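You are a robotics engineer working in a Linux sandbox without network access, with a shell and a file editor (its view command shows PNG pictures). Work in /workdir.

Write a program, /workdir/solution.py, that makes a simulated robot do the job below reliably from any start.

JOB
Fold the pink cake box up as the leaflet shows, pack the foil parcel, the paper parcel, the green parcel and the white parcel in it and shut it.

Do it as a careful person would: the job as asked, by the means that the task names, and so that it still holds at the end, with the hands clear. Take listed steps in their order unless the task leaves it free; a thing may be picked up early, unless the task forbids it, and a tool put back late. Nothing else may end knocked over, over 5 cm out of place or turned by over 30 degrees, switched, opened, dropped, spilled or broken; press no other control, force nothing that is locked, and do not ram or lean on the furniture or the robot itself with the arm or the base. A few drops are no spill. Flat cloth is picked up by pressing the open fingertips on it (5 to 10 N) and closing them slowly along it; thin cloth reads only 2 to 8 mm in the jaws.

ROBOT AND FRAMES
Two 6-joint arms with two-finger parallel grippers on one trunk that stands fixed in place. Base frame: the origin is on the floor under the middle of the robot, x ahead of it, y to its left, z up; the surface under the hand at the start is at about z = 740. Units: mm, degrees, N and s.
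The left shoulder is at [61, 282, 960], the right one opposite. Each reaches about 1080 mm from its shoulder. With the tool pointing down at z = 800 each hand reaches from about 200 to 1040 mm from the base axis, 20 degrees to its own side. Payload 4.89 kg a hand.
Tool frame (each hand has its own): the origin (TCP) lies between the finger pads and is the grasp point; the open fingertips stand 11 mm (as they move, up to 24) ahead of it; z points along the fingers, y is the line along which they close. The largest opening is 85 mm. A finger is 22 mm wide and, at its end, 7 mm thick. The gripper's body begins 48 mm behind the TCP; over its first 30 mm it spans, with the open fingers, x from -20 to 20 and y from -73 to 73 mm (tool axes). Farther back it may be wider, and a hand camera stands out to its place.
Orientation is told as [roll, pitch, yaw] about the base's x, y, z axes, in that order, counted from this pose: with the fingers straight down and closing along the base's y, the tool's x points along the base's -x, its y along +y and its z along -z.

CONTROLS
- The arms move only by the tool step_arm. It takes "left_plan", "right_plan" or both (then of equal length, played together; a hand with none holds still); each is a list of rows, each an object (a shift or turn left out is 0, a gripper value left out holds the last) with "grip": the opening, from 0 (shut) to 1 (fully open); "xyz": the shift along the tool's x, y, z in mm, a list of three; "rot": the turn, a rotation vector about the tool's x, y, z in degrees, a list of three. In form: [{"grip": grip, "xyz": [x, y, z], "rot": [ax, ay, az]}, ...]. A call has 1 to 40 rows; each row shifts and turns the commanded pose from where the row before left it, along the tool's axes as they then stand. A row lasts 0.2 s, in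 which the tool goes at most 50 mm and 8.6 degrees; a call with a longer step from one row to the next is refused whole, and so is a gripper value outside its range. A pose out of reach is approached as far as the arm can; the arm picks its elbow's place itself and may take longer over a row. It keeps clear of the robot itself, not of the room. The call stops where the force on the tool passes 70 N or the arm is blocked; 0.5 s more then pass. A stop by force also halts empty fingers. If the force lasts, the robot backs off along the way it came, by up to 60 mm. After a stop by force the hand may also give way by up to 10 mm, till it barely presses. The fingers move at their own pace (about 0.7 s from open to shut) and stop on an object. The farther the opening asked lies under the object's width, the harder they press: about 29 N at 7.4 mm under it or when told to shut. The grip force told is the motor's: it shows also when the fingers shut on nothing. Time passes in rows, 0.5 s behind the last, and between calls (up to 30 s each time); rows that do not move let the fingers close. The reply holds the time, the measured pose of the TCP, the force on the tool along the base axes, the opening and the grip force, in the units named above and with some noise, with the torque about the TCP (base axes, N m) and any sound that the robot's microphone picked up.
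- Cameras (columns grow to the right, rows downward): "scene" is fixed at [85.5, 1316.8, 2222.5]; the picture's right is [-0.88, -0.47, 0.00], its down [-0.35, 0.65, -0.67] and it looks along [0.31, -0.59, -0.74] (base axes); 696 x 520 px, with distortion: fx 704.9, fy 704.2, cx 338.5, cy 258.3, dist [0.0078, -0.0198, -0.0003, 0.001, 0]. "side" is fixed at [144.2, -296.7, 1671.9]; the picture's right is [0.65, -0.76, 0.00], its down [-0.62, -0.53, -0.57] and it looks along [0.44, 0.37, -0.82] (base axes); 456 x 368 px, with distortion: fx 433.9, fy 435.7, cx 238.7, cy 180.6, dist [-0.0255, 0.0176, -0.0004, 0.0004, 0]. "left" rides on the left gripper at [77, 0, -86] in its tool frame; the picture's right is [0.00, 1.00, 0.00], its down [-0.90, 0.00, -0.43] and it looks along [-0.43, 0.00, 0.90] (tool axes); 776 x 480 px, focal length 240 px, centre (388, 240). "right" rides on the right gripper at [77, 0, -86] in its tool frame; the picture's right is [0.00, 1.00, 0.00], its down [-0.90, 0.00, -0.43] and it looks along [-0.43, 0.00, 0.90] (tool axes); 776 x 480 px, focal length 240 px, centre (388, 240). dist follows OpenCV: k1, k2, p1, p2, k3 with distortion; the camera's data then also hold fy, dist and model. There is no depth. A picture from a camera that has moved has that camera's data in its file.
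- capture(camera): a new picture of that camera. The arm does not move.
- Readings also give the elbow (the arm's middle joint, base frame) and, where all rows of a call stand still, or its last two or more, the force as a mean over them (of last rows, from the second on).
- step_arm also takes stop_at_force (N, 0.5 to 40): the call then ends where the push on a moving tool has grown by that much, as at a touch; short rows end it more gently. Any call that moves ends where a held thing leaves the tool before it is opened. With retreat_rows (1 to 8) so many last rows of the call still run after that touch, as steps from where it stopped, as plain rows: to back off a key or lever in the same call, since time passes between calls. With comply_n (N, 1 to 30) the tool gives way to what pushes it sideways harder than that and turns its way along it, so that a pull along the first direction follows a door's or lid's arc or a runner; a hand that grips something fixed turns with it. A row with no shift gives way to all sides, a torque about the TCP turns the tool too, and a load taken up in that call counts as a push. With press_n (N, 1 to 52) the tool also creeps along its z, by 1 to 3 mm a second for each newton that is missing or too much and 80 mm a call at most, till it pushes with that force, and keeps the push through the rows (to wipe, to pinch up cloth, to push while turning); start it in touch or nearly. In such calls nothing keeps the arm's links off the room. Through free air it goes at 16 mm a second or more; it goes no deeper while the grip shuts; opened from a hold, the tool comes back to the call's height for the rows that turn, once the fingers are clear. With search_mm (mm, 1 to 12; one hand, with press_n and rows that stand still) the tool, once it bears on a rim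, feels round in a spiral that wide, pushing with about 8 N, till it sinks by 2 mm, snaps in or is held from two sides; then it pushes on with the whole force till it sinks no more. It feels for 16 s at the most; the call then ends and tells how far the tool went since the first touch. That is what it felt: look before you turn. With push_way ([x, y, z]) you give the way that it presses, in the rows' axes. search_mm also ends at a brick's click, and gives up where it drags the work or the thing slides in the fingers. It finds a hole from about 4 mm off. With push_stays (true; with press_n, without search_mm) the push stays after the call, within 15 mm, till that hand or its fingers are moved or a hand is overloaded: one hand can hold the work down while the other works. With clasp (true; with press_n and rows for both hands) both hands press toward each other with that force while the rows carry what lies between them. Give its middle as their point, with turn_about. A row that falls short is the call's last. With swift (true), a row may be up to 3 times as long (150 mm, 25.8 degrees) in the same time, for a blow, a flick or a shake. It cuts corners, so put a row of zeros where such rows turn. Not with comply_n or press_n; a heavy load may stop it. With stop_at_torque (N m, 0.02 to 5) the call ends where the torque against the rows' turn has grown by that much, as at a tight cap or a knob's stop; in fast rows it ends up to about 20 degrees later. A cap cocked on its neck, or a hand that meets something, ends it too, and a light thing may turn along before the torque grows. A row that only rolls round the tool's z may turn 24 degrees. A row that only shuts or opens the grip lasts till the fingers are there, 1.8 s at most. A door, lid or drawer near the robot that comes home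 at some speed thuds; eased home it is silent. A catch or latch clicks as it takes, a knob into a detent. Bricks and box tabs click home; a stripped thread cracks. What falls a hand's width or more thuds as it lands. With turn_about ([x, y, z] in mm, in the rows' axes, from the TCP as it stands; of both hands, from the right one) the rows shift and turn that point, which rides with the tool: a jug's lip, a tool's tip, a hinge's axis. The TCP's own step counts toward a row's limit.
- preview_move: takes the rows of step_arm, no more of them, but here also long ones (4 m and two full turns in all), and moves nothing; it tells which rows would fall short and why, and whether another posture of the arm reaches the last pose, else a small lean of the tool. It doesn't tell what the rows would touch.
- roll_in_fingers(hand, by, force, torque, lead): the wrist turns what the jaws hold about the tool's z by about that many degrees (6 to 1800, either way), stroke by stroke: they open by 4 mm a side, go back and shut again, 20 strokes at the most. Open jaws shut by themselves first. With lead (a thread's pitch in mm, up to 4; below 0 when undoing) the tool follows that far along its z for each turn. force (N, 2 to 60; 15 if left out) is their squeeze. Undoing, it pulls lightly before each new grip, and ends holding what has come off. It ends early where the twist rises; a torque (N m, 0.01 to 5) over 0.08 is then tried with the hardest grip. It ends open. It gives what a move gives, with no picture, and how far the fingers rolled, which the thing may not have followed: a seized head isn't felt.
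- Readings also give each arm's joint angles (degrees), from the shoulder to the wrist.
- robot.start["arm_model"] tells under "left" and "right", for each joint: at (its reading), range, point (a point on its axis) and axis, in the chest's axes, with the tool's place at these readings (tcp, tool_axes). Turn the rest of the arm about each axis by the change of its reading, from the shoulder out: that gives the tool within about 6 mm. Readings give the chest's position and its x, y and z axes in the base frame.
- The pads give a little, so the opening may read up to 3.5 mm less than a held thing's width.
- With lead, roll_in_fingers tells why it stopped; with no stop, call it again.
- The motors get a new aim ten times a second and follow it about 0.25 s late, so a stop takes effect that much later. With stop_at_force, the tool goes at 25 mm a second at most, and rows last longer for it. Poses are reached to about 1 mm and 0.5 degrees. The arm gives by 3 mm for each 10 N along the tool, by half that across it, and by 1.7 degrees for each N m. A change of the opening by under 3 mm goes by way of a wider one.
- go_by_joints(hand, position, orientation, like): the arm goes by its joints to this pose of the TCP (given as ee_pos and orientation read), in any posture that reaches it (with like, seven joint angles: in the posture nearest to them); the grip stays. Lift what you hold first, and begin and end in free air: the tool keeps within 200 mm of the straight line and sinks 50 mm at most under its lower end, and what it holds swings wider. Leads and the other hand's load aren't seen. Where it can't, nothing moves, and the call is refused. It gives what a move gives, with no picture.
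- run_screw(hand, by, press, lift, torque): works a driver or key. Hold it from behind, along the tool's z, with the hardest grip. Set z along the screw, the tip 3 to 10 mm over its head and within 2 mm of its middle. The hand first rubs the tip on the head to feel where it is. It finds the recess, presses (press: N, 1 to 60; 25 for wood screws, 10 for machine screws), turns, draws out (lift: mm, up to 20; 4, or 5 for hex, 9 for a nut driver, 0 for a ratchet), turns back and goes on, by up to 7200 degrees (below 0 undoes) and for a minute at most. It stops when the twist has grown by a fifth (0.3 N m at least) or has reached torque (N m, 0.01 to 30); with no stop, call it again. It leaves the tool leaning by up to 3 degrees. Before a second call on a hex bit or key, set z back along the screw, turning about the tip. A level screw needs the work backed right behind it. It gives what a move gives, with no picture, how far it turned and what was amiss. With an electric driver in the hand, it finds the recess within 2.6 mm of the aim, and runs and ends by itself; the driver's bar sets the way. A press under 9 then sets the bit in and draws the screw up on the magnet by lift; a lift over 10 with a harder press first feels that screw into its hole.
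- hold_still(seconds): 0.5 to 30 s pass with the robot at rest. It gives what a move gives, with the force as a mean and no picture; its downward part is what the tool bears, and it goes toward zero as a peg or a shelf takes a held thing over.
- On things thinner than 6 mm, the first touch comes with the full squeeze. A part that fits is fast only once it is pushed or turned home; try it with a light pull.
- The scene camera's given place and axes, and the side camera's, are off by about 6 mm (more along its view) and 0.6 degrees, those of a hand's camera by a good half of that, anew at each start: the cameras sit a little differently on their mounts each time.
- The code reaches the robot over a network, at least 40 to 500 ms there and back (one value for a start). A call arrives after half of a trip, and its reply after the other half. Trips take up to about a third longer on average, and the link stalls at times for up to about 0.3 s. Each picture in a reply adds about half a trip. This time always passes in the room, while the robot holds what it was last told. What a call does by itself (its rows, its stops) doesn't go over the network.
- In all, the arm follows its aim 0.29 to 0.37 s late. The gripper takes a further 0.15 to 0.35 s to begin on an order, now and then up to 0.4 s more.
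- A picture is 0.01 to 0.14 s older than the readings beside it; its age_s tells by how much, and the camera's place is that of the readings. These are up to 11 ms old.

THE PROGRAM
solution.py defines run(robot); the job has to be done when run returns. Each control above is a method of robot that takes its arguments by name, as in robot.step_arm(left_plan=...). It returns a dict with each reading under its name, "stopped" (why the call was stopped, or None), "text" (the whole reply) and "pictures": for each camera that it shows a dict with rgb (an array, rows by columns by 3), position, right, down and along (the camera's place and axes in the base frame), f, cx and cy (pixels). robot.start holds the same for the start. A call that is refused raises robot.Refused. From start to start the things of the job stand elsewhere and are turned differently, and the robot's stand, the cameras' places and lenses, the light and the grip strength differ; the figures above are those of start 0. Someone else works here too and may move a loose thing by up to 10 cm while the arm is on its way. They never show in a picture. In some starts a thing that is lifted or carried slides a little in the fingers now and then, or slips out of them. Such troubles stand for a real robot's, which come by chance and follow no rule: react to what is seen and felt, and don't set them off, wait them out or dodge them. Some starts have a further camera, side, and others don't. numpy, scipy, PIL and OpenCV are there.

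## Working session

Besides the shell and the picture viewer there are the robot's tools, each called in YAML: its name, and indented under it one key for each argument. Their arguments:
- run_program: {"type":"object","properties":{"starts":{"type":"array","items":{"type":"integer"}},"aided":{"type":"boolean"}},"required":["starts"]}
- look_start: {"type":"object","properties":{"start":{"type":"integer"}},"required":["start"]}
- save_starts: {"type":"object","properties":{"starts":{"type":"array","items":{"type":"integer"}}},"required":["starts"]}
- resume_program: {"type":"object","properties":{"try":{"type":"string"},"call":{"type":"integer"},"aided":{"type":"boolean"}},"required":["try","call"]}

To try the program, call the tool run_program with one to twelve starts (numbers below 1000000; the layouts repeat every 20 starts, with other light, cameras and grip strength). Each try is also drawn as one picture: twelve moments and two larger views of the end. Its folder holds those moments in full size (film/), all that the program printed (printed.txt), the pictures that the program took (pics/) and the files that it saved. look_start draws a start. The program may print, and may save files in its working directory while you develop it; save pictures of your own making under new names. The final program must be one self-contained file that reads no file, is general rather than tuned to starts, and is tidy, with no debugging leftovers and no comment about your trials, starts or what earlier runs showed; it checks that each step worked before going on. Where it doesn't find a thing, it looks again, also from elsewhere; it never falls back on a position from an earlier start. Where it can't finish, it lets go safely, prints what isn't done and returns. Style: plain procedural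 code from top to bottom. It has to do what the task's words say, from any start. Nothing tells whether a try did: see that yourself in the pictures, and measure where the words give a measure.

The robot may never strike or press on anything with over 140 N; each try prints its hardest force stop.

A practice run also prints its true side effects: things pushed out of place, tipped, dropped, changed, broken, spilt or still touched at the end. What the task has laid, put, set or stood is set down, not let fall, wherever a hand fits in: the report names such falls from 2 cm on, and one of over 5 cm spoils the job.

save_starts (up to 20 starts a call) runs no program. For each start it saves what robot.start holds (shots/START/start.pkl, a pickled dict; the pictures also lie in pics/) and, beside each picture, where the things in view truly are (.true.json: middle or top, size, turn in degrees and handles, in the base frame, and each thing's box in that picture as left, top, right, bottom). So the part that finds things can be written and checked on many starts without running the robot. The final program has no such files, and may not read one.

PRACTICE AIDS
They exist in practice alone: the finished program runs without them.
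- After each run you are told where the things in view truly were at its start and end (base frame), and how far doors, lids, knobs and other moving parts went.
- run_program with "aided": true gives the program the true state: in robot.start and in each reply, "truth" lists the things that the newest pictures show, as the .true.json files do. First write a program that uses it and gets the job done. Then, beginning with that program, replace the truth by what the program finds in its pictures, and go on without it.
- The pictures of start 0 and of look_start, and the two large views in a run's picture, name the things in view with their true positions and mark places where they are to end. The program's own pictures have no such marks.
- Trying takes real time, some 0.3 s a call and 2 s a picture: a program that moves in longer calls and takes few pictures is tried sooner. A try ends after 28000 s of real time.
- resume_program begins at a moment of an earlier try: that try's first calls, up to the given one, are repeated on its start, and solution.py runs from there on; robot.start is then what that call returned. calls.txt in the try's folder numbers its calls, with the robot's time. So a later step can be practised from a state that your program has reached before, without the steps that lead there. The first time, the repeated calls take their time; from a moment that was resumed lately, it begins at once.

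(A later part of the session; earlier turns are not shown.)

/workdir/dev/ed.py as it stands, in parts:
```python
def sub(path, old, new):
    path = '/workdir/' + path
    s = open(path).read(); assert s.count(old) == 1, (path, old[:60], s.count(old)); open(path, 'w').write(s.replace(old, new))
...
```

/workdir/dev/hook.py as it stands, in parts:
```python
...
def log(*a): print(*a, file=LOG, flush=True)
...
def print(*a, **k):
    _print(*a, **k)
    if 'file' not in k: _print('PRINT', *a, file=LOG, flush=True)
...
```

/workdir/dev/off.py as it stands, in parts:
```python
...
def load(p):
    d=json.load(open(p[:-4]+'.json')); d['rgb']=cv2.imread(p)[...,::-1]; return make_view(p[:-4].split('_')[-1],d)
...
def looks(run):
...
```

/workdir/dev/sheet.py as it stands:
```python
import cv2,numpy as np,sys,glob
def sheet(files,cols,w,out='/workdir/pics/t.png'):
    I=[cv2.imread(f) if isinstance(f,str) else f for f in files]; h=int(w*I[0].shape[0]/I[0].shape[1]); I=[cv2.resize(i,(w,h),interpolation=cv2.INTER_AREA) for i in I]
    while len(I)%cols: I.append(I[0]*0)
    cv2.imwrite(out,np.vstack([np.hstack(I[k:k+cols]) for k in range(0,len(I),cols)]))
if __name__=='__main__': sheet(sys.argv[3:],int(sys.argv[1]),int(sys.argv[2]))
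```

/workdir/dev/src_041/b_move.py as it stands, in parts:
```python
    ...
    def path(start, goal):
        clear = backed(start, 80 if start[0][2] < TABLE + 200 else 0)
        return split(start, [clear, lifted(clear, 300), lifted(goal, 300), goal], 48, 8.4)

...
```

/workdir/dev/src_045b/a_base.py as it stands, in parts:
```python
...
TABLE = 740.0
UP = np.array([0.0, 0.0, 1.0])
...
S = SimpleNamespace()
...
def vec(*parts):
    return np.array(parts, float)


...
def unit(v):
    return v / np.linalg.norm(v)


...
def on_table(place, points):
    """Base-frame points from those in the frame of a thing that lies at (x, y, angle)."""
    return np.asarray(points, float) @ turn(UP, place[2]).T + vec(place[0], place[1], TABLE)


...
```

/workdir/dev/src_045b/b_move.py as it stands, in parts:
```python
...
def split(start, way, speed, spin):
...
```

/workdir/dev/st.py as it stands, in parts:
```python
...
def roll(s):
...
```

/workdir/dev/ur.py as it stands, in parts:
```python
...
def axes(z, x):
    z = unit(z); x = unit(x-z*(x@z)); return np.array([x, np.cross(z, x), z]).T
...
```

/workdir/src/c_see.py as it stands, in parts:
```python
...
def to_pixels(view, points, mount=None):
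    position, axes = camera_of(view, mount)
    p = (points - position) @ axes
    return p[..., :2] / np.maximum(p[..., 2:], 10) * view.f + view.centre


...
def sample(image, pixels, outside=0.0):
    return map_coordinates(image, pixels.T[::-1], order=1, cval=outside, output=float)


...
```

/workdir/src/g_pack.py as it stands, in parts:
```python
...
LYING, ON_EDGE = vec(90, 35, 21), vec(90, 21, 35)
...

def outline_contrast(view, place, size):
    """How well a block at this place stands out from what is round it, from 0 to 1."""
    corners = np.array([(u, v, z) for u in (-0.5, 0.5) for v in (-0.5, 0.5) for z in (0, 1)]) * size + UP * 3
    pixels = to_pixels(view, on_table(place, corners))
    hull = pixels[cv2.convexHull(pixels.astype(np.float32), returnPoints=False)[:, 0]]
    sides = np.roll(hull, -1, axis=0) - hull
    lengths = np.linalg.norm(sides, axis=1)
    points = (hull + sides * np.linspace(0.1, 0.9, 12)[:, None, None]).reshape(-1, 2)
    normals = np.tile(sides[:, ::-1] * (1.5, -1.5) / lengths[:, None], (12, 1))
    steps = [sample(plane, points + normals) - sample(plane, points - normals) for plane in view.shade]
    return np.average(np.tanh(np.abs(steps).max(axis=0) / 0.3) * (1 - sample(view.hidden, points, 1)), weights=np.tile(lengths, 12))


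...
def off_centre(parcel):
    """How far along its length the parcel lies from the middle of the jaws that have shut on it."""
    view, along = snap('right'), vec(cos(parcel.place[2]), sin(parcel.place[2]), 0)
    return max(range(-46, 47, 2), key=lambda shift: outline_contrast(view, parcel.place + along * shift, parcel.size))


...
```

run_program:
  starts: [48,1037,1005,1041,1021,1006]
  aided: true

```text
start 48: the program ran to its end; ended at 181 s after 89 calls; force stops 0; side effects: none; picture: runs/049_start48/film.png
truly, at the start (base frame, mm): pink cake box middle [494.0, 174.0, 741.0], turned -88.0 degrees; foil parcel middle [523.0, -333.0, 754.0], turned -21.0 degrees; pink cake box inside top [498.0, 174.0, 742.0], turned -88.0 degrees; paper parcel middle [544.0, -274.0, 754.0], turned -22.0 degrees; green parcel middle [564.0, -215.0, 754.0], turned -23.0 degrees; white parcel middle [584.0, -157.0, 754.0], turned -24.0 degrees; serving tray middle [554.0, -245.0, 745.0], turned -22.0 degrees; blue dish cloth middle [640.0, -547.0, 759.0], its own corners [[735.0, -608.0, 743.0], [688.0, -516.0, 742.0], [603.0, -456.0, 741.0], [599.0, -658.0, 742.0]], 26% lying open; pink cake box back wall middle [592.0, 178.0, 741.0], turned to -0.0 degrees (shut 90.0, open 0.0); pink cake box left outer wall middle [489.0, 312.0, 741.0], turned to 0.0 degrees (shut 90.0, open 0.0); red tea towel middle [408.0, -552.0, 758.0], its own corners [[400.0, -653.0, 741.0], [349.0, -539.0, 743.0], [368.0, -453.0, 745.0], [514.0, -544.0, 741.0]], 21% lying open; pink cake box left back ear middle [585.0, 311.0, 741.0], turned to 0.0 degrees (shut 90.0, open 0.0); pink cake box front wall middle [396.0, 170.0, 741.0], turned to 0.0 degrees (shut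 90.0, open 0.0); pink cake box left wall top middle [488.0, 346.0, 741.0], turned to 0.0 degrees (shut 90.0, open 0.0); pink cake box right outer wall middle [499.0, 36.0, 741.0], turned to 0.0 degrees (shut 90.0, open 0.0); pink cake box lid middle [689.0, 181.0, 741.0], turned to 0.0 degrees (shut 90.0, open 0.0)
truly, at the end (base frame, mm): pink cake box middle [494.0, 174.0, 741.0], turned -88.0 degrees; foil parcel middle [525.0, -329.0, 754.0], turned -21.0 degrees; pink cake box inside top [498.0, 174.0, 742.0], turned -88.0 degrees; paper parcel middle [545.0, -271.0, 754.0], turned -21.0 degrees; green parcel middle [565.0, -214.0, 754.0], turned -24.0 degrees; white parcel middle [586.0, -154.0, 754.0], turned -24.0 degrees; serving tray middle [554.0, -245.0, 745.0], turned -22.0 degrees; pink cake box right inner wall middle [502.0, -32.0, 741.0], turned to 0.0 degrees (shut 90.0, open 0.0); pink cake box right wall top middle [500.0, 2.0, 741.0], turned to 0.0 degrees (shut 90.0, open 0.0); blue dish cloth middle [640.0, -547.0, 759.0], its own corners [[735.0, -608.0, 743.0], [688.0, -516.0, 742.0], [603.0, -456.0, 741.0], [599.0, -658.0, 742.0]], 26% lying open; red tea towel middle [408.0, -552.0, 758.0], its own corners [[400.0, -653.0, 741.0], [349.0, -539.0, 743.0], [368.0, -453.0, 745.0], [514.0, -544.0, 741.0]], 21% lying open; pink cake box right outer wall middle [499.0, 36.0, 741.0], turned to 0.0 degrees (shut 90.0, open 0.0); pink cake box right back ear middle [595.0, 45.0, 741.0], turned to 0.0 degrees (shut 90.0, open 0.0); pink cake box right front ear middle [403.0, 37.0, 741.0], turned to -0.0 degrees (shut 90.0, open 0.0); pink cake box right lid wing middle [696.0, 60.0, 741.0], turned to 0.0 degrees (shut 90.0, open 0.0)
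truly, parts that move: pink cake box back wall turns from 90 (shut) to 0 (open) degrees: -0 at the start, -0 to -0 on the way, -0 at the end; pink cake box left outer wall turns from 90 (shut) to 0 (open) degrees: 0 at the start, 0 to 0 on the way, 0 at the end; pink cake box left back ear turns from 90 (shut) to 0 (open) degrees: 0 at the start, 0 to 0 on the way, 0 at the end; pink cake box front wall turns from 90 (shut) to 0 (open) degrees: 0 at the start, 0 to 0 on the way, 0 at the end; pink cake box left wall top turns from 90 (shut) to 0 (open) degrees: 0 at the start, 0 to 0 on the way, 0 at the end; pink cake box right outer wall turns from 90 (shut) to 0 (open) degrees: 0 at the start, 0 to 0 on the way, 0 at the end; pink cake box lid turns from 90 (shut) to 0 (open) degrees: 0 at the start, 0 to 0 on the way, 0 at the end; pink cake box right wall top turns from 90 (shut) to 0 (open) degrees: 0 at the start, 0 to 0 on the way, 0 at the end

start 1037: the program ran to its end; ended at 219 s after 103 calls; force stops 0; side effects: none; picture: runs/049_start1037/film.png
truly, at the start (base frame, mm): pink cake box middle [409.0, 170.0, 741.0], turned -107.0 degrees; foil parcel middle [410.0, -280.0, 754.0], turned -52.0 degrees; pink cake box inside top [413.0, 169.0, 742.0], turned -107.0 degrees; paper parcel middle [458.0, -241.0, 754.0], turned -53.0 degrees; green parcel middle [506.0, -201.0, 754.0], turned -54.0 degrees; white parcel middle [554.0, -162.0, 754.0], turned -55.0 degrees; pink cake box left lid wing middle [632.0, 231.0, 741.0], turned to 0.0 degrees (shut 90.0, open 0.0); pink cake box left back ear middle [539.0, 270.0, 741.0], turned to 0.0 degrees (shut 90.0, open 0.0); pink cake box lid middle [596.0, 115.0, 741.0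], turned to 0.0 degrees (shut 90.0, open 0.0); pink cake box back wall middle [503.0, 142.0, 741.0], turned to -0.0 degrees (shut 90.0, open 0.0); serving tray middle [482.0, -221.0, 745.0], turned -53.0 degrees; pink cake box left outer wall middle [448.0, 302.0, 741.0], turned to 0.0 degrees (shut 90.0, open 0.0); pink cake box tuck flap middle [686.0, 88.0, 741.0], turned to -0.0 degrees (shut 90.0, open 0.0); pink cake box left wall top middle [458.0, 335.0, 741.0], turned to 0.0 degrees (shut 90.0, open 0.0); pink cake box left inner wall middle [467.0, 368.0, 741.0], turned to 0.0 degrees (shut 90.0, open 0.0); blue dish cloth middle [640.0, -597.0, 759.0], its own corners [[735.0, -658.0, 743.0], [688.0, -566.0, 742.0], [603.0, -506.0, 741.0], [599.0, -708.0, 742.0]], 26% lying open
truly, at the end (base frame, mm): pink cake box middle [409.0, 170.0, 741.0], turned -107.0 degrees; foil parcel middle [413.0, -277.0, 754.0], turned -51.0 degrees; pink cake box inside top [413.0, 169.0, 742.0], turned -107.0 degrees; paper parcel middle [460.0, -239.0, 754.0], turned -52.0 degrees; green parcel middle [507.0, -201.0, 754.0], turned -55.0 degrees; white parcel middle [555.0, -162.0, 754.0], turned -56.0 degrees; serving tray middle [482.0, -221.0, 745.0], turned -53.0 degrees; pink cake box right inner wall middle [350.0, -28.0, 741.0], turned to 0.0 degrees (shut 90.0, open 0.0); pink cake box right back ear middle [463.0, 15.0, 741.0], turned to 0.0 degrees (shut 90.0, open 0.0); pink cake box right lid wing middle [563.0, -3.0, 741.0], turned to 0.0 degrees (shut 90.0, open 0.0); pink cake box right wall top middle [360.0, 5.0, 741.0], turned to 0.0 degrees (shut 90.0, open 0.0); pink cake box right outer wall middle [369.0, 38.0, 741.0], turned to 0.0 degrees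 (shut 90.0, open 0.0); red tea towel middle [408.0, -602.0, 758.0], its own corners [[400.0, -703.0, 741.0], [349.0, -589.0, 743.0], [368.0, -503.0, 745.0], [514.0, -594.0, 741.0]], 21% lying open; pink cake box right front ear middle [278.0, 70.0, 741.0], turned to -0.0 degrees (shut 90.0, open 0.0); pink cake box lid middle [596.0, 115.0, 741.0], turned to 0.0 degrees (shut 90.0, open 0.0); pink cake box back wall middle [503.0, 142.0, 741.0], turned to -0.0 degrees (shut 90.0, open 0.0)
truly, parts that move: pink cake box left lid wing turns from 90 (shut) to 0 (open) degrees: 0 at the start, 0 to 0 on the way, 0 at the end; pink cake box left back ear turns from 90 (shut) to 0 (open) degrees: 0 at the start, 0 to 0 on the way, 0 at the end; pink cake box lid turns from 90 (shut) to 0 (open) degrees: 0 at the start, 0 to 0 on the way, 0 at the end; pink cake box back wall turns from 90 (shut) to 0 (open) degrees: -0 at the start, -0 to -0 on the way, -0 at the end; pink cake box left outer wall turns from 90 (shut) to 0 (open) degrees: 0 at the start, 0 to 0 on the way, 0 at the end; pink cake box tuck flap turns from 90 (shut) to 0 (open) degrees: -0 at the start, -0 to -0 on the way, -0 at the end; pink cake box left wall top turns from 90 (shut) to 0 (open) degrees: 0 at the start, 0 to 0 on the way, 0 at the end; pink cake box left inner wall turns from 90 (shut) to 0 (open) degrees: 0 at the start, 0 to 0 on the way, 0 at the end

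start 1005: the program ran to its end; ended at 183 s after 91 calls; force stops 0; side effects: none; picture: runs/049_start1005/film.png
truly, at the start (base frame, mm): pink cake box middle [451.0, 199.0, 741.0], turned -91.0 degrees; foil parcel middle [745.0, -232.0, 754.0], turned 65.0 degrees; pink cake box inside top [455.0, 199.0, 742.0], turned -91.0 degrees; paper parcel middle [688.0, -208.0, 754.0], turned 64.0 degrees; green parcel middle [632.0, -183.0, 754.0], turned 63.0 degrees; white parcel middle [575.0, -159.0, 754.0], turned 62.0 degrees; pink cake box left lid wing middle [651.0, 318.0, 741.0], turned to 0.0 degrees (shut 90.0, open 0.0); pink cake box tuck flap middle [740.0, 194.0, 741.0], turned to -0.0 degrees (shut 90.0, open 0.0); cake box leaflet middle [846.0, 535.0, 873.0], turned -78.0 degrees; pink cake box lid middle [646.0, 196.0, 741.0], turned to 0.0 degrees (shut 90.0, open 0.0); serving tray middle [660.0, -195.0, 745.0], turned 64.0 degrees; pink cake box left back ear middle [550.0, 331.0, 741.0], turned to 0.0 degrees (shut 90.0, open 0.0); pink cake box back wall middle [550.0, 197.0, 741.0], turned to -0.0 degrees (shut 90.0, open 0.0); pink cake box right lid wing middle [646.0, 74.0, 741.0], turned to 0.0 degrees (shut 90.0, open 0.0); pink cake box left outer wall middle [454.0, 337.0, 741.0], turned to 0.0 degrees (shut 90.0, open 0.0); pink cake box left wall top middle [454.0, 371.0, 741.0], turned to 0.0 degrees (shut 90.0, open 0.0)
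truly, at the end (base frame, mm): pink cake box middle [451.0, 199.0, 741.0], turned -91.0 degrees; foil parcel middle [742.0, -231.0, 754.0], turned 65.0 degrees; pink cake box inside top [455.0, 199.0, 742.0], turned -91.0 degrees; paper parcel middle [687.0, -207.0, 754.0], turned 63.0 degrees; green parcel middle [631.0, -183.0, 754.0], turned 63.0 degrees; white parcel middle [573.0, -158.0, 754.0], turned 62.0 degrees; serving tray middle [660.0, -195.0, 745.0], turned 64.0 degrees; pink cake box right lid wing middle [646.0, 74.0, 741.0], turned to 0.0 degrees (shut 90.0, open 0.0); blue dish cloth middle [640.0, -498.0, 759.0], its own corners [[735.0, -559.0, 743.0], [688.0, -467.0, 742.0], [603.0, -407.0, 741.0], [598.0, -608.0, 742.0]], 26% lying open; pink cake box right back ear middle [546.0, 64.0, 741.0], turned to 0.0 degrees (shut 90.0, open 0.0); pink cake box right inner wall middle [448.0, -7.0, 741.0], turned to 0.0 degrees (shut 90.0, open 0.0); pink cake box right wall top middle [448.0, 27.0, 741.0], turned to 0.0 degrees (shut 90.0, open 0.0); pink cake box right outer wall middle [449.0, 61.0, 741.0], turned to 0.0 degrees (shut 90.0, open 0.0); red tea towel middle [408.0, -502.0, 758.0], its own corners [[400.0, -603.0, 741.0], [349.0, -490.0, 743.0], [368.0, -403.0, 745.0], [514.0, -494.0, 741.0]], 21% lying open; pink cake box tuck flap middle [740.0, 194.0, 741.0], turned to -0.0 degrees (shut 90.0, open 0.0); pink cake box lid middle [646.0, 196.0, 741.0], turned to 0.0 degrees (shut 90.0, open 0.0)
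truly, parts that move: pink cake box left lid wing turns from 90 (shut) to 0 (open) degrees: 0 at the start, 0 to 0 on the way, 0 at the end; pink cake box tuck flap turns from 90 (shut) to 0 (open) degrees: -0 at the start, -0 to -0 on the way, -0 at the end; pink cake box lid turns from 90 (shut) to 0 (open) degrees: 0 at the start, 0 to 0 on the way, 0 at the end; pink cake box left back ear turns from 90 (shut) to 0 (open) degrees: 0 at the start, 0 to 0 on the way, 0 at the end; pink cake box back wall turns from 90 (shut) to 0 (open) degrees: -0 at the start, -0 to -0 on the way, -0 at the end; pink cake box right lid wing turns from 90 (shut) to 0 (open) degrees: 0 at the start, 0 to 0 on the way, 0 at the end; pink cake box left outer wall turns from 90 (shut) to 0 (open) degrees: 0 at the start, 0 to 0 on the way, 0 at the end; pink cake box left wall top turns from 90 (shut) to 0 (open) degrees: 0 at the start, 0 to 0 on the way, 0 at the end

start 1041: the program ran to its end; ended at 208 s after 95 calls; force stops 0; side effects: none; picture: runs/049_start1041/film.png
truly, at the start (base frame, mm): pink cake box middle [466.0, 247.0, 741.0], turned -35.0 degrees; foil parcel middle [749.0, -114.0, 754.0], turned 95.0 degrees; pink cake box inside top [468.0, 251.0, 742.0], turned -35.0 degrees; paper parcel middle [687.0, -122.0, 754.0], turned 94.0 degrees; green parcel middle [625.0, -129.0, 754.0], turned 93.0 degrees; white parcel middle [564.0, -136.0, 754.0], turned 92.0 degrees; serving tray middle [656.0, -125.0, 745.0], turned 94.0 degrees; pink cake box right back ear middle [630.0, 249.0, 741.0], turned to 0.0 degrees (shut 90.0, open 0.0); pink cake box back wall middle [523.0, 327.0, 741.0], turned to -0.0 degrees (shut 90.0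, open 0.0); pink cake box right outer wall middle [578.0, 167.0, 741.0], turned to 0.0 degrees (shut 90.0, open 0.0); pink cake box right lid wing middle [680.0, 337.0, 741.0], turned to 0.0 degrees (shut 90.0, open 0.0); pink cake box lid middle [579.0, 406.0, 741.0], turned to 0.0 degrees (shut 90.0, open 0.0); pink cake box right wall top middle [606.0, 147.0, 741.0], turned to 0.0 degrees (shut 90.0, open 0.0); pink cake box right inner wall middle [634.0, 128.0, 741.0], turned to 0.0 degrees (shut 90.0, open 0.0); pink cake box right front ear middle [518.0, 92.0, 741.0], turned to -0.0 degrees (shut 90.0, open 0.0); pink cake box front wall middle [409.0, 168.0, 741.0], turned to 0.0 degrees (shut 90.0, open 0.0)
truly, at the end (base frame, mm): pink cake box middle [466.0, 247.0, 741.0], turned -35.0 degrees; foil parcel middle [748.0, -114.0, 754.0], turned 95.0 degrees; pink cake box inside top [468.0, 251.0, 742.0], turned -35.0 degrees; paper parcel middle [689.0, -91.0, 754.0], turned 94.0 degrees; green parcel middle [625.0, -129.0, 754.0], turned 93.0 degrees; white parcel middle [563.0, -136.0, 754.0], turned 92.0 degrees; serving tray middle [656.0, -125.0, 745.0], turned 94.0 degrees; pink cake box right inner wall middle [634.0, 128.0, 741.0], turned to 0.0 degrees (shut 90.0, open 0.0); pink cake box right front ear middle [518.0, 92.0, 741.0], turned to -0.0 degrees (shut 90.0, open 0.0); pink cake box right wall top middle [606.0, 147.0, 741.0], turned to 0.0 degrees (shut 90.0, open 0.0); pink cake box right outer wall middle [578.0, 167.0, 741.0], turned to 0.0 degrees (shut 90.0, open 0.0); pink cake box right back ear middle [630.0, 249.0, 741.0], turned to 0.0 degrees (shut 90.0, open 0.0); pink cake box left lid wing middle [481.0, 479.0, 741.0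], turned to 0.0 degrees (shut 90.0, open 0.0); pink cake box front wall middle [409.0, 168.0, 741.0], turned to 0.0 degrees (shut 90.0, open 0.0); blue dish cloth middle [640.0, -497.0, 759.0], its own corners [[735.0, -558.0, 743.0], [688.0, -466.0, 742.0], [603.0, -406.0, 741.0], [599.0, -608.0, 742.0]], 26% lying open; pink cake box left back ear middle [414.0, 403.0, 741.0], turned to 0.0 degrees (shut 90.0, open 0.0)
truly, parts that move: pink cake box right back ear turns from 90 (shut) to 0 (open) degrees: 0 at the start, 0 to 0 on the way, 0 at the end; pink cake box back wall turns from 90 (shut) to 0 (open) degrees: -0 at the start, -0 to -0 on the way, -0 at the end; pink cake box right outer wall turns from 90 (shut) to 0 (open) degrees: 0 at the start, 0 to 0 on the way, 0 at the end; pink cake box right lid wing turns from 90 (shut) to 0 (open) degrees: 0 at the start, 0 to 0 on the way, 0 at the end; pink cake box lid turns from 90 (shut) to 0 (open) degrees: 0 at the start, 0 to 0 on the way, 0 at the end; pink cake box right wall top turns from 90 (shut) to 0 (open) degrees: 0 at the start, 0 to 0 on the way, 0 at the end; pink cake box right inner wall turns from 90 (shut) to 0 (open) degrees: 0 at the start, 0 to 0 on the way, 0 at the end; pink cake box right front ear turns from 90 (shut) to 0 (open) degrees: -0 at the start, -0 to -0 on the way, -0 at the end

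start 1021: the program ran to its end; ended at 215 s after 97 calls; force stops 0; side effects: none; picture: runs/049_start1021/film.png
truly, at the start (base frame, mm): pink cake box middle [466.0, 247.0, 741.0], turned -35.0 degrees; foil parcel middle [748.0, -115.0, 754.0], turned 95.0 degrees; pink cake box inside top [468.0, 251.0, 742.0], turned -35.0 degrees; paper parcel middle [687.0, -122.0, 754.0], turned 94.0 degrees; green parcel middle [625.0, -129.0, 754.0], turned 93.0 degrees; white parcel middle [564.0, -136.0, 754.0], turned 92.0 degrees; pink cake box right outer wall middle [579.0, 167.0, 741.0], turned to 0.0 degrees (shut 90.0, open 0.0); pink cake box right back ear middle [631.0, 249.0, 741.0], turned to 0.0 degrees (shut 90.0, open 0.0); pink cake box right wall top middle [606.0, 147.0, 741.0], turned to 0.0 degrees (shut 90.0, open 0.0); pink cake box back wall middle [523.0, 327.0, 741.0], turned to -0.0 degrees (shut 90.0, open 0.0); pink cake box right inner wall middle [634.0, 128.0, 741.0], turned to 0.0 degrees (shut 90.0, open 0.0); pink cake box right front ear middle [518.0, 91.0, 741.0], turned to -0.0 degrees (shut 90.0, open 0.0); pink cake box right lid wing middle [680.0, 337.0, 741.0], turned to 0.0 degrees (shut 90.0, open 0.0); pink cake box front wall middle [409.0, 168.0, 741.0], turned to 0.0 degrees (shut 90.0, open 0.0); pink cake box lid middle [579.0, 406.0, 741.0], turned to 0.0 degrees (shut 90.0, open 0.0); serving tray middle [656.0, -125.0, 745.0], turned 94.0 degrees
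truly, at the end (base frame, mm): pink cake box middle [466.0, 247.0, 741.0], turned -35.0 degrees; foil parcel middle [746.0, -115.0, 754.0], turned 95.0 degrees; pink cake box inside top [468.0, 251.0, 742.0], turned -35.0 degrees; paper parcel middle [684.0, -122.0, 754.0], turned 94.0 degrees; green parcel middle [623.0, -129.0, 754.0], turned 93.0 degrees; white parcel middle [562.0, -137.0, 754.0], turned 93.0 degrees; serving tray middle [656.0, -125.0, 745.0], turned 94.0 degrees; pink cake box right inner wall middle [634.0, 128.0, 741.0], turned to 0.0 degrees (shut 90.0, open 0.0); pink cake box right front ear middle [518.0, 91.0, 741.0], turned to -0.0 degrees (shut 90.0, open 0.0); pink cake box right wall top middle [606.0, 147.0, 741.0], turned to 0.0 degrees (shut 90.0, open 0.0); pink cake box right outer wall middle [579.0, 167.0, 741.0], turned to 0.0 degrees (shut 90.0, open 0.0); blue dish cloth middle [640.0, -498.0, 759.0], its own corners [[735.0, -559.0, 743.0], [688.0, -467.0, 742.0], [603.0, -407.0, 741.0], [598.0, -608.0, 742.0]], 26% lying open; pink cake box right back ear middle [631.0, 249.0, 741.0], turned to 0.0 degrees (shut 90.0, open 0.0); pink cake box left lid wing middle [481.0, 479.0, 741.0], turned to 0.0 degrees (shut 90.0, open 0.0); pink cake box front wall middle [409.0, 168.0, 741.0], turned to 0.0 degrees (shut 90.0, open 0.0); pink cake box left back ear middle [414.0, 403.0, 741.0], turned to 0.0 degrees (shut 90.0, open 0.0)
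truly, parts that move: pink cake box right outer wall turns from 90 (shut) to 0 (open) degrees: 0 at the start, 0 to 0 on the way, 0 at the end; pink cake box right back ear turns from 90 (shut) to 0 (open) degrees: 0 at the start, 0 to 0 on the way, 0 at the end; pink cake box right wall top turns from 90 (shut) to 0 (open) degrees: 0 at the start, 0 to 0 on the way, 0 at the end; pink cake box back wall turns from 90 (shut) to 0 (open) degrees: -0 at the start, -0 to -0 on the way, -0 at the end; pink cake box right inner wall turns from 90 (shut) to 0 (open) degrees: 0 at the start, 0 to 0 on the way, 0 at the end; pink cake box right front ear turns from 90 (shut) to 0 (open) degrees: -0 at the start, -0 to -0 on the way, -0 at the end; pink cake box right lid wing turns from 90 (shut) to 0 (open) degrees: 0 at the start, 0 to 0 on the way, 0 at the end; pink cake box front wall turns from 90 (shut) to 0 (open) degrees: 0 at the start, 0 to 0 on the way, 0 at the end

start 1006: the program ran to its end; ended at 168 s after 91 calls; force stops 0; side effects: none; picture: runs/049_start1006/film.png
truly, at the start (base frame, mm): pink cake box middle [550.0, 264.0, 741.0], turned -74.0 degrees; foil parcel middle [712.0, -103.0, 754.0], turned 132.0 degrees; pink cake box inside top [554.0, 265.0, 742.0], turned -74.0 degrees; paper parcel middle [668.0, -146.0, 754.0], turned 131.0 degrees; green parcel middle [623.0, -189.0, 754.0], turned 130.0 degrees; white parcel middle [578.0, -232.0, 754.0], turned 129.0 degrees; pink cake box lid middle [738.0, 319.0, 741.0], turned to 0.0 degrees (shut 90.0, open 0.0); pink cake box back wall middle [645.0, 291.0, 741.0], turned to -0.0 degrees (shut 90.0, open 0.0); pink cake box tuck flap middle [828.0, 345.0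, 741.0], turned to -0.0 degrees (shut 90.0, open 0.0); pink cake box left lid wing middle [705.0, 436.0, 741.0], turned to 0.0 degrees (shut 90.0, open 0.0); pink cake box right lid wing middle [774.0, 202.0, 741.0], turned to 0.0 degrees (shut 90.0, open 0.0); pink cake box left back ear middle [606.0, 419.0, 741.0], turned to 0.0 degrees (shut 90.0, open 0.0); pink cake box right back ear middle [680.0, 163.0, 741.0], turned to 0.0 degrees (shut 90.0, open 0.0); pink cake box left outer wall middle [512.0, 396.0, 741.0], turned to 0.0 degrees (shut 90.0, open 0.0); pink cake box right outer wall middle [589.0, 132.0, 741.0], turned to 0.0 degrees (shut 90.0, open 0.0); serving tray middle [645.0, -167.0, 745.0], turned 131.0 degrees
truly, at the end (base frame, mm): pink cake box middle [550.0, 264.0, 741.0], turned -74.0 degrees; foil parcel middle [715.0, -103.0, 754.0], turned 133.0 degrees; pink cake box inside top [554.0, 265.0, 742.0], turned -74.0 degrees; paper parcel middle [668.0, -146.0, 754.0], turned 132.0 degrees; green parcel middle [623.0, -189.0, 754.0], turned 130.0 degrees; white parcel middle [578.0, -232.0, 754.0], turned 129.0 degrees; serving tray middle [645.0, -167.0, 745.0], turned 131.0 degrees; pink cake box right inner wall middle [608.0, 66.0, 741.0], turned to 0.0 degrees (shut 90.0, open 0.0); pink cake box right wall top middle [599.0, 99.0, 741.0], turned to 0.0 degrees (shut 90.0, open 0.0); pink cake box right outer wall middle [589.0, 132.0, 741.0], turned to 0.0 degrees (shut 90.0, open 0.0); pink cake box right front ear middle [495.0, 109.0, 741.0], turned to -0.0 degrees (shut 90.0, open 0.0); pink cake box right back ear middle [680.0, 163.0, 741.0], turned to 0.0 degrees (shut 90.0, open 0.0); blue dish cloth middle [740.0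, -498.0, 759.0], its own corners [[835.0, -559.0, 743.0], [788.0, -467.0, 742.0], [703.0, -407.0, 741.0], [698.0, -608.0, 742.0]], 26% lying open; pink cake box right lid wing middle [774.0, 202.0, 741.0], turned to 0.0 degrees (shut 90.0, open 0.0); red tea towel middle [508.0, -502.0, 758.0], its own corners [[500.0, -603.0, 741.0], [449.0, -490.0, 743.0], [468.0, -403.0, 745.0], [614.0, -494.0, 741.0]], 21% lying open; pink cake box left inner wall middle [493.0, 462.0, 741.0], turned to 0.0 degrees (shut 90.0, open 0.0)
truly, parts that move: pink cake box lid turns from 90 (shut) to 0 (open) degrees: 0 at the start, 0 to 0 on the way, 0 at the end; pink cake box back wall turns from 90 (shut) to 0 (open) degrees: -0 at the start, -0 to -0 on the way, -0 at the end; pink cake box tuck flap turns from 90 (shut) to 0 (open) degrees: -0 at the start, -0 to -0 on the way, -0 at the end; pink cake box left lid wing turns from 90 (shut) to 0 (open) degrees: 0 at the start, 0 to 0 on the way, 0 at the end; pink cake box right lid wing turns from 90 (shut) to 0 (open) degrees: 0 at the start, 0 to 0 on the way, 0 at the end; pink cake box left back ear turns from 90 (shut) to 0 (open) degrees: 0 at the start, 0 to 0 on the way, 0 at the end; pink cake box right back ear turns from 90 (shut) to 0 (open) degrees: 0 at the start, 0 to 0 on the way, 0 at the end; pink cake box left outer wall turns from 90 (shut) to 0 (open) degrees: 0 at the start, 0 to 0 on the way, 0 at the end
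```

```bash
cd /workdir; for r in runs/049_*; do echo $r; grep -E "OFF|NOTFOUND|CAME|survey" $r/log.txt | cut -c1-110 | sed 's/ parcel//'; done
```

```text
runs/049_start1005
11 == survey [451.5 200.1  -1.1] err[ 0.3  1.1 -0.3]  share0.96 cpu2.1 
OFF foil foil got -10 true [-12.3   0.4  14. ] 35.8
OFF paper paper got 28 true [27.5 -0.2 14. ] 35.9
OFF green green got 0 true [-1.3 -0.1 14. ] 33.8
OFF white white got -36 true [-36.8  -0.2  14. ] 34.0
OFF foil foil got 2 true [-2.1  0.3 14. ] 36.0
OFF white white got 12 true [10.7  0.1 14. ] 33.9
OFF foil foil got 40 true [28.1  0.4 15. ] 36.2
OFF paper paper got 4 true [-0.8  0.1 14. ] 36.0
runs/049_start1006
11 == survey [550.3 263.3  16.2] err[-0.2 -0.2  0. ]  share0.91 cpu2.5 
OFF foil foil got -18 true [-9.5 -1.3 14. ] 35.7
OFF paper paper got 30 true [29.8 -0.5 15. ] 36.3
OFF green green got -2 true [ 1.7 -0.  14. ] 33.9
OFF white white got -38 true [-34.1   0.9  14. ] 33.9
OFF foil foil got -2 true [ 0.5  1.4 14. ] 35.8
OFF white white got 8 true [14.1  0.5 14. ] 33.7
OFF foil foil got 4 true [29.3 -0.7 14. ] 35.8
OFF paper paper got 0 true [ 1.   1.3 15. ] 35.8
runs/049_start1021
11 == survey [466.3 247.5  54.5] err[ 0.3 -0.   0. ]  share0.89 cpu2.6 
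OFF foil foil got 4 true [-12.3  -0.4  14. ] 35.8
OFF paper paper got 28 true [26.9 -0.1 14. ] 35.9
OFF green green got 2 true [-0.8  0.8 14. ] 34.0
OFF white white got -36 true [-37.7  -0.5  14. ] 34.0
OFF foil foil got 6 true [-1.8  0.  14. ] 36.1
OFF white white got 14 true [10.6 -0.2 14. ] 34.2
OFF foil foil got 38 true [27.6 -0.2 14. ] 36.1
OFF paper paper got 0 true [-1.1  0.5 14. ] 36.2
runs/049_start1037
11 == survey [407.8 171.1 -16.4] err[-0.9  0.9  0.1]  share0.88 cpu2.5 
OFF foil foil got -22 true [-8.  -0.1 14. ] 35.8
OFF paper paper got 28 true [29.3 -0.2 14. ] 36.5
OFF green green got -8 true [ 1.5 -0.3 14. ] 34.0
OFF white white got -40 true [-34.   -0.3  14. ] 34.0
OFF foil foil got -2 true [ 2.2 -0.1 14. ] 36.0
OFF white white got 10 true [13.7  1.6 14. ] 34.1
OFF foil foil got 32 true [31.9 -0.6 14. ] 35.6
OFF paper paper got -4 true [ 1.2  0.2 14. ] 36.5
runs/049_start1041
11 == survey [466.8 248.   54.5] err[0.8 0.5 0.1]  share0.91 cpu2.4 
OFF foil foil got -10 true [-11.8   0.3  14. ] 36.1
OFF paper paper got -12 true [57.2 -4.5 14. ] 30.0
OFF green green got 4 true [ 0.6  0.5 14. ] 34.1
OFF white white got -8 true [-36.7  -0.9  14. ] 34.1
OFF foil foil got 6 true [-1.3  0.3 14. ] 36.1
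OFF white white got 16 true [13.4  0.8 14. ] 33.9
OFF foil foil got 38 true [28.5  0.2 14. ] 36.0
OFF paper paper got 0 true [-0.6 -1.1 14. ] 36.2
runs/049_start48
11 == survey [494.7 175.7   2. ] err[ 0.7  2.  -0.1]  share0.94 cpu2.4 
OFF foil foil got -16 true [-7.4 -0.8 14. ] 36.0
OFF paper paper got 34 true [28.5  0.6 15. ] 36.0
OFF green green got -2 true [-0.6  0.1 14. ] 33.7
OFF white white got -40 true [-36.2  -0.2  14. ] 33.7
OFF foil foil got -6 true [ 0.6  0.2 14. ] 35.9
OFF white white got 10 true [11.8  0.4 14. ] 33.9
CAME DOWN
OFF paper paper got -4 true [ 0.7  0.1 14. ] 35.8
```

```bash
cd /workdir; cat > /tmp/oc.py <<'E'
exec(open('/workdir/dev/off.py').read())
import re
def cases():
    out=[]
    for run in sorted(glob.glob('/workdir/runs/049_*')):
        r=run.split('/')[-1]; files=[p for p in sorted(glob.glob(f'{run}/pics/*.png'),key=lambda p:int(p.split('/')[-1].split('_')[0])) if '/000' not in p]
        f=open(run+'/looks.pkl','rb'); mount=pickle.load(f)['mount']
        low=[p for p in files if json.load(open(p[:-4]+'.json'))['position'][2]<880]
        offs=[l for l in open(run+'/log.txt') if l.startswith('OFF')]
        assert len(low)==len(offs)
        for p,l in zip(low,offs): out.append((r,p,l.split()[1],float(re.search(r'\[\s*(\S+)',l)[1]),mount))
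    return out
CS=cases()
if __name__=='__main__':
    ims=[cv2.imread(c[1])[60:440,238:538] for c in CS if c[0][-4:] in('1006','1021','1041')]
    cv2.imwrite('pics/t.png',np.vstack([np.hstack([cv2.resize(i,(225,285)) for i in ims[k:k+8]]) for k in (0,8,16)]))
E
python3 /tmp/oc.py
```

```text
(no output)
```

View /workdir/pics/t.png

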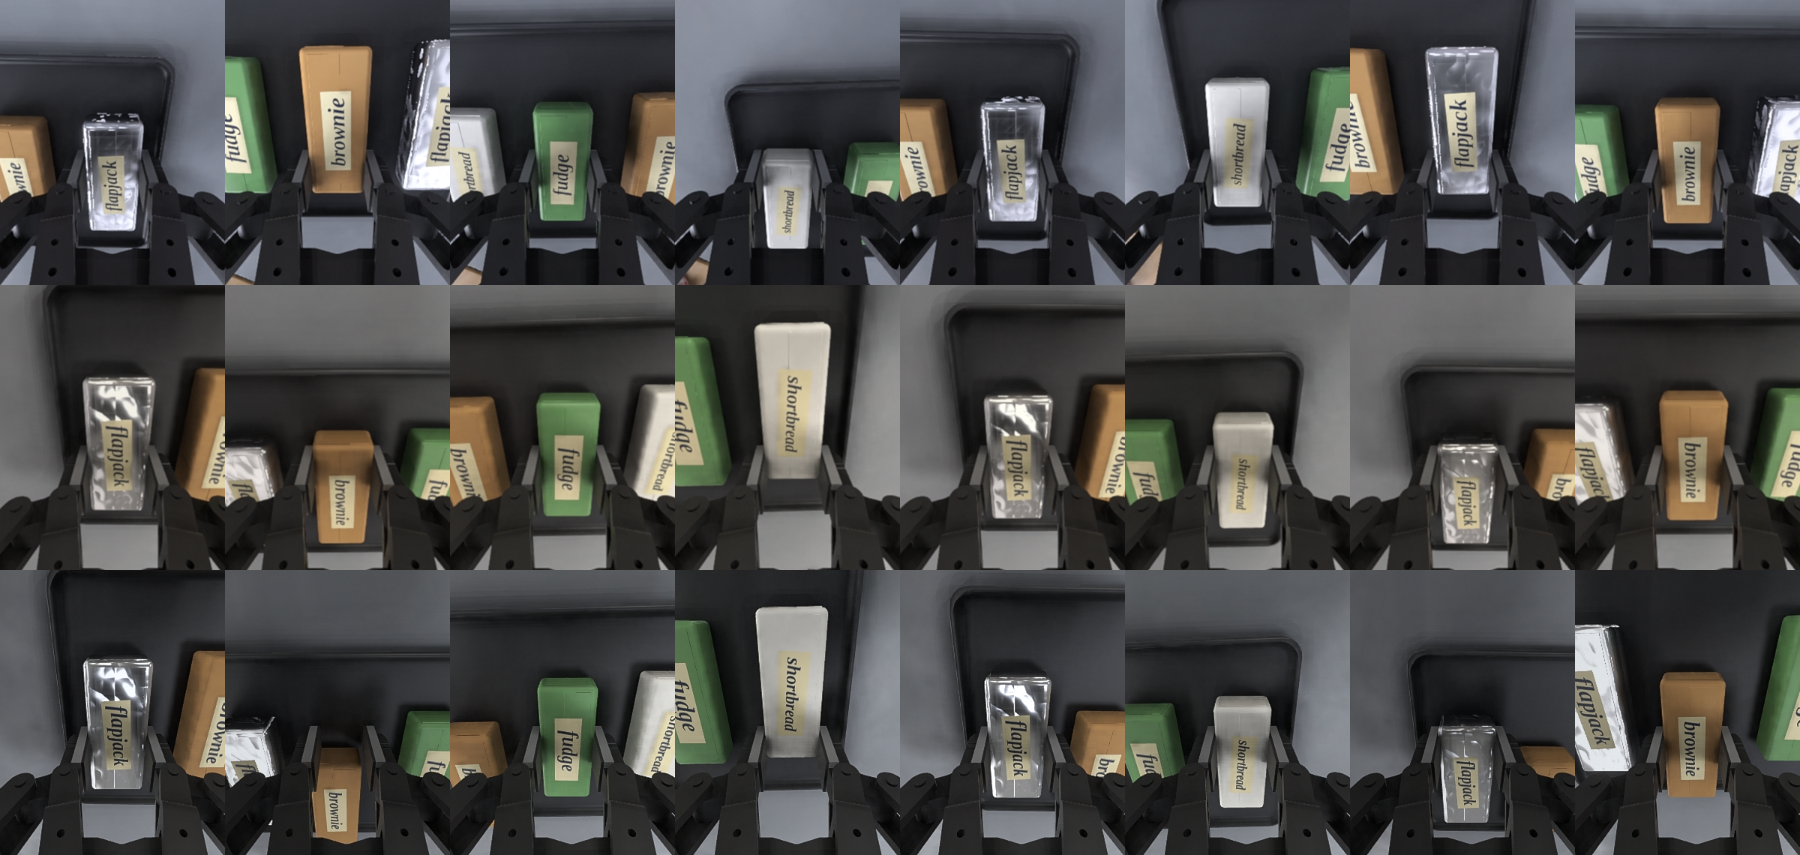

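```bash
cd /workdir; cat > /tmp/oc2.py <<'E'
__name__='x'
exec(open('/tmp/oc.py').read())
def geom(v):
    # tool pose from the camera
    right,down,along=v.axes.T; z=unit(-0.43*down+0.9*along); x=unit(-0.9*down-0.43*along)
    return v.position-77*x+86*z,x
def est_a(v,tcp,x):
    ts=np.arange(-110,111.)
    pts=tcp+ts[:,None,None]*x+np.linspace(-11,11,9)[None,:,None]*np.cross(UP,x); pts[...,2]=TABLE+25
    px=to_pixels(v,pts.reshape(-1,3))
    prof=np.array([np.median(sample(p,px).reshape(len(ts),-1),axis=1) for p in v.shade])
    return ts,prof
def e1(v,tcp,x,k=3,sc=0.6):
    ts,prof=est_a(v,tcp,x)
    step=np.tanh(np.abs(np.roll(prof,k,1)-np.roll(prof,-k,1)).max(axis=0)/sc)
    f=lambda t:np.interp(t,ts,step)
    return max(range(-55,56),key=lambda s:f(s-45)+max(f(s+45),f(s+45+(32-s)*0.19)))
def e2(v,tcp,x):
    # the label: yellow and bright between its ends
    ts,prof=est_a(v,tcp,x); k=3
    step=np.tanh(np.abs(np.roll(prof,k,1)-np.roll(prof,-k,1)).max(axis=0)/0.6)
    hue=prof[1]-prof[2]; hs=np.tanh(np.maximum(np.abs(np.roll(hue,k)-np.roll(hue,-k)),np.abs(np.roll(prof[0]-prof[1],k)-np.roll(prof[0]-prof[1],-k)))/0.1)
    f=lambda t:np.interp(t,ts,step); h=lambda t:np.interp(t,ts,hs)
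    return max(range(-55,56),key=lambda s:f(s-45)+max(f(s+45),f(s+45+(32-s)*0.19))+.5*h(s-25)+.5*h(s+25))
def oc(view, place, size, r):
    corners = np.array([(u, v, z) for u in (-0.5, 0.5) for v in (-0.5, 0.5) for z in (0, 1)]) * size + UP * 3
    pixels = to_pixels(view, on_table(place, corners))
    hull = pixels[cv2.convexHull(pixels.astype(np.float32), returnPoints=False)[:, 0]]
    sides = np.roll(hull, -1, axis=0) - hull
    lengths = np.linalg.norm(sides, axis=1)
    points = (hull + sides * np.linspace(0.1, 0.9, 12)[:, None, None]).reshape(-1, 2)
    normals = np.tile(sides[:, ::-1] * (r, -r) / lengths[:, None], (12, 1))
    steps = [sample(plane, points + normals) - sample(plane, points - normals) for plane in view.shade]
    return np.average(np.tanh(np.abs(steps).max(axis=0) / 0.6), weights=np.tile(lengths, 12))
def e3(v,tcp,x,r=6):
    a=np.degrees(np.arctan2(x[1],x[0]))
    return max(range(-46,47),key=lambda s:oc(v,vec(*(tcp+s*x)[:2],a),LYING,r))
E=[]
for r,p,n,t,m in CS:
    S.mount=m; v=load(p); tcp,x=geom(v)
    got=[e(v,tcp,x) for e in (e1,e2,e3)]
    sg=1 if abs(got[1]-t)<abs(got[1]+t) else -1
    print(r[9:],n,round(t),got); 
E
python3 /tmp/oc2.py | paste - - | column -t -s$'\t'
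```

```text
bash: column: command not found
```

```bash
cd /workdir; python3 /tmp/oc2.py | paste - - 
```

```text
1005 foil -12 [10, 12, 12]	1005 paper 28 [-32, -31, -32]
1005 green -1 [3, 3, -2]	1005 white -37 [-52, 37, 36]
1005 foil -2 [-2, 1, -3]	1005 white 11 [-8, -12, -15]
1005 foil 28 [-40, -31, -36]	1005 paper -1 [-2, -1, -1]
1006 foil -10 [-8, -9, -13]	1006 paper 30 [28, 30, 31]
1006 green 2 [2, 2, -2]	1006 white -34 [-27, -33, -37]
1006 foil 0 [4, 1, -1]	1006 white 14 [16, 16, 13]
1006 foil 29 [29, 28, 30]	1006 paper 1 [3, 0, -2]
1021 foil -12 [11, 11, 10]	1021 paper 27 [-27, -27, -28]
1021 green -1 [4, 4, -1]	1021 white -38 [39, 38, 36]
1021 foil -2 [4, 2, -2]	1021 white 11 [-7, -10, -13]
1021 foil 28 [-26, -27, -36]	1021 paper -1 [0, 0, -2]
1037 foil -8 [-13, -13, -13]	1037 paper 29 [27, 28, 29]
1037 green 2 [2, 2, -3]	1037 white -34 [-40, -36, -41]
1037 foil 2 [-2, -2, -2]	1037 white 14 [14, 14, 12]
1037 foil 32 [12, 31, 32]	1037 paper 1 [-1, -1, 0]
1041 foil -12 [14, 11, 10]	1041 paper 57 [-53, -55, -44]
1041 green 1 [3, 2, -1]	1041 white -37 [39, 39, 37]
1041 foil -1 [5, 2, -1]	1041 white 13 [-9, -11, -14]
1041 foil 28 [-26, -28, -36]	1041 paper -1 [-54, 2, 2]
48 foil -7 [-13, -15, -11]	48 paper 28 [5, 5, 35]
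48 green -1 [-2, -1, -1]	48 white -36 [-41, -40, -43]
48 foil 1 [-2, -4, -2]	48 white 12 [10, 10, 11]
48 paper 1 [-19, -1, 0]	
```

```bash
cd /workdir; cat > /tmp/e3.py <<'E'
import sys; sys.path.insert(0,'/workdir/dev')
from ed import *
sub('src/g_pack.py','''def outline_contrast(view, place, size):
    """How well a block at this place stands out from what is round it, from 0 to 1."""''','''def outline_contrast(view, place, size, gap=1.5):
    """How well a block at this place stands out, from 0 to 1, by the pixels at a gap inside and outside its outline."""''')
sub('src/g_pack.py',"(1.5, -1.5)","(gap, -gap)")
sub('src/g_pack.py',"""    return np.average(np.tanh(np.abs(steps).max(axis=0) / 0.3) * (1 - sample(view.hidden, points, 1)), weights=np.tile(lengths, 12))""",
"""    contrast = np.tanh(np.abs(steps).max(axis=0) / (0.2 * gap))
    return np.average(contrast * (1 - sample(view.hidden, points, 1)), weights=np.tile(lengths, 12))""")
sub('src/g_pack.py',"parcel.place + along * shift, parcel.size))","parcel.place + along * shift, parcel.size, 5))")
E
python3 /tmp/e3.py; cat > /tmp/oc3.py <<'E'
exec(open('/tmp/oc2.py').read().split('def est_a')[0])
for gap in (4,5,6,8):
  R=[]
  for r,p,n,t,m in CS:
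    S.mount=m; v=load(p); tcp,x=geom(v); a=np.degrees(np.arctan2(x[1],x[0]))
    g=max(range(-46,47,2),key=lambda s:outline_contrast(v,vec(*(tcp+s*x)[:2],a),LYING,gap))
    R.append((round(abs(t)),abs(g)))
  print(gap,sorted(R))
E
python3 /tmp/oc3.py
```

```text
4 [(0, 0), (1, 0), (1, 0), (1, 0), (1, 0), (1, 0), (1, 0), (1, 0), (1, 0), (1, 2), (1, 2), (1, 2), (1, 4), (2, 2), (2, 2), (2, 2), (2, 4), (2, 6), (7, 14), (8, 24), (10, 10), (11, 12), (11, 14), (12, 10), (12, 10), (12, 10), (12, 12), (13, 16), (14, 12), (14, 14), (27, 26), (28, 28), (28, 34), (28, 38), (28, 40), (28, 40), (29, 28), (29, 30), (30, 30), (32, 32), (34, 38), (34, 40), (36, 40), (37, 36), (37, 38), (38, 36), (57, 10)]
5 [(0, 0), (1, 0), (1, 0), (1, 0), (1, 0), (1, 0), (1, 0), (1, 0), (1, 2), (1, 2), (1, 2), (1, 2), (1, 4), (2, 2), (2, 2), (2, 2), (2, 4), (2, 6), (7, 12), (8, 14), (10, 14), (11, 12), (11, 14), (12, 10), (12, 10), (12, 10), (12, 12), (13, 14), (14, 12), (14, 14), (27, 26), (28, 28), (28, 34), (28, 36), (28, 38), (28, 40), (29, 28), (29, 30), (30, 30), (32, 32), (34, 40), (34, 40), (36, 40), (37, 36), (37, 38), (38, 36), (57, 38)]
6 [(0, 0), (1, 0), (1, 2), (1, 2), (1, 2), (1, 2), (1, 2), (1, 2), (1, 2), (1, 2), (1, 2), (1, 2), (1, 2), (2, 2), (2, 2), (2, 2), (2, 2), (2, 2), (7, 12), (8, 14), (10, 16), (11, 12), (11, 16), (12, 10), (12, 10), (12, 10), (12, 12), (13, 14), (14, 12), (14, 14), (27, 26), (28, 28), (28, 34), (28, 36), (28, 36), (28, 38), (29, 28), (29, 30), (30, 30), (32, 32), (34, 40), (34, 40), (36, 40), (37, 36), (37, 36), (38, 36), (57, 40)]
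8 [(0, 2), (1, 0), (1, 2), (1, 2), (1, 2), (1, 2), (1, 2), (1, 2), (1, 2), (1, 2), (1, 2), (1, 2), (1, 4), (2, 2), (2, 2), (2, 2), (2, 2), (2, 4), (7, 12), (8, 14), (10, 14), (11, 14), (11, 16), (12, 8), (12, 10), (12, 10), (12, 12), (13, 14), (14, 10), (14, 12), (27, 26), (28, 28), (28, 32), (28, 36), (28, 36), (28, 38), (29, 28), (29, 30), (30, 30), (32, 32), (34, 30), (34, 40), (36, 40), (37, 36), (37, 36), (38, 36), (57, 42)]
```

```bash
cd /workdir; sed -i 's/parcel.place + along \* shift, parcel.size, 5))/parcel.place + along * shift, parcel.size, 6))/' src/g_pack.py; ./mk; timeout 500 python3 dev/mock2.py 3 2>&1 | tail -8 | cut -c1-200; ./mk; cp -r src dev/src_050
```

```text
    pixels = to_pixels(view, on_table(place, corners))
  File "/workdir/src/c_see.py", line 35, in to_pixels
    position, axes = camera_of(view, mount)
                     ~~~~~~~~~^^^^^^^^^^^^^
  File "/workdir/src/c_see.py", line 30, in camera_of
    mount = S.mount[view.hand] if mount is None else mount
                    ^^^^^^^^^
AttributeError: 'NoneType' object has no attribute 'hand'
```

```bash
cd /workdir; grep -n "find_parcels\|snap" dev/mock2.py | cut -c1-200; sed -i '0,/^def find_parcels/s//def off_centre(parcel): return 0\ndef find_parcels/' dev/mock2.py; timeout 500 python3 dev/mock2.py 3 2>&1 | tail -8 | cut -c1-200
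```

```text
21:def snap(hand): return None
37:def find_parcels(view,middle,span):
layout 3
   route [472. 271.   7.] -> [480. 300. -10.] mid [475. 285.  -2.] crowd [0. 0. 0. 0. 0. 0. 0.]
   route [478. 300. -10.] -> [510. 290.   0.] mid [494. 295.  -5.] crowd [0. 0. 0. 0. 0. 0. 0.]
   route [510. 290.   0.] -> [520. 200.   0.] mid [515. 245.   0.] crowd [0. 0. 0. 0. 0. 0. 0.]
   route [520. 200.   0.] -> [465. 162.  10.] mid [492. 181.   5.] crowd [0. 0. 0. 0. 0. 0. 0.]
While trying to pack the green parcel: the parcel came down on something
While trying to pack the white parcel: the parcel came down on something
The box is folded, packed and shut.
```

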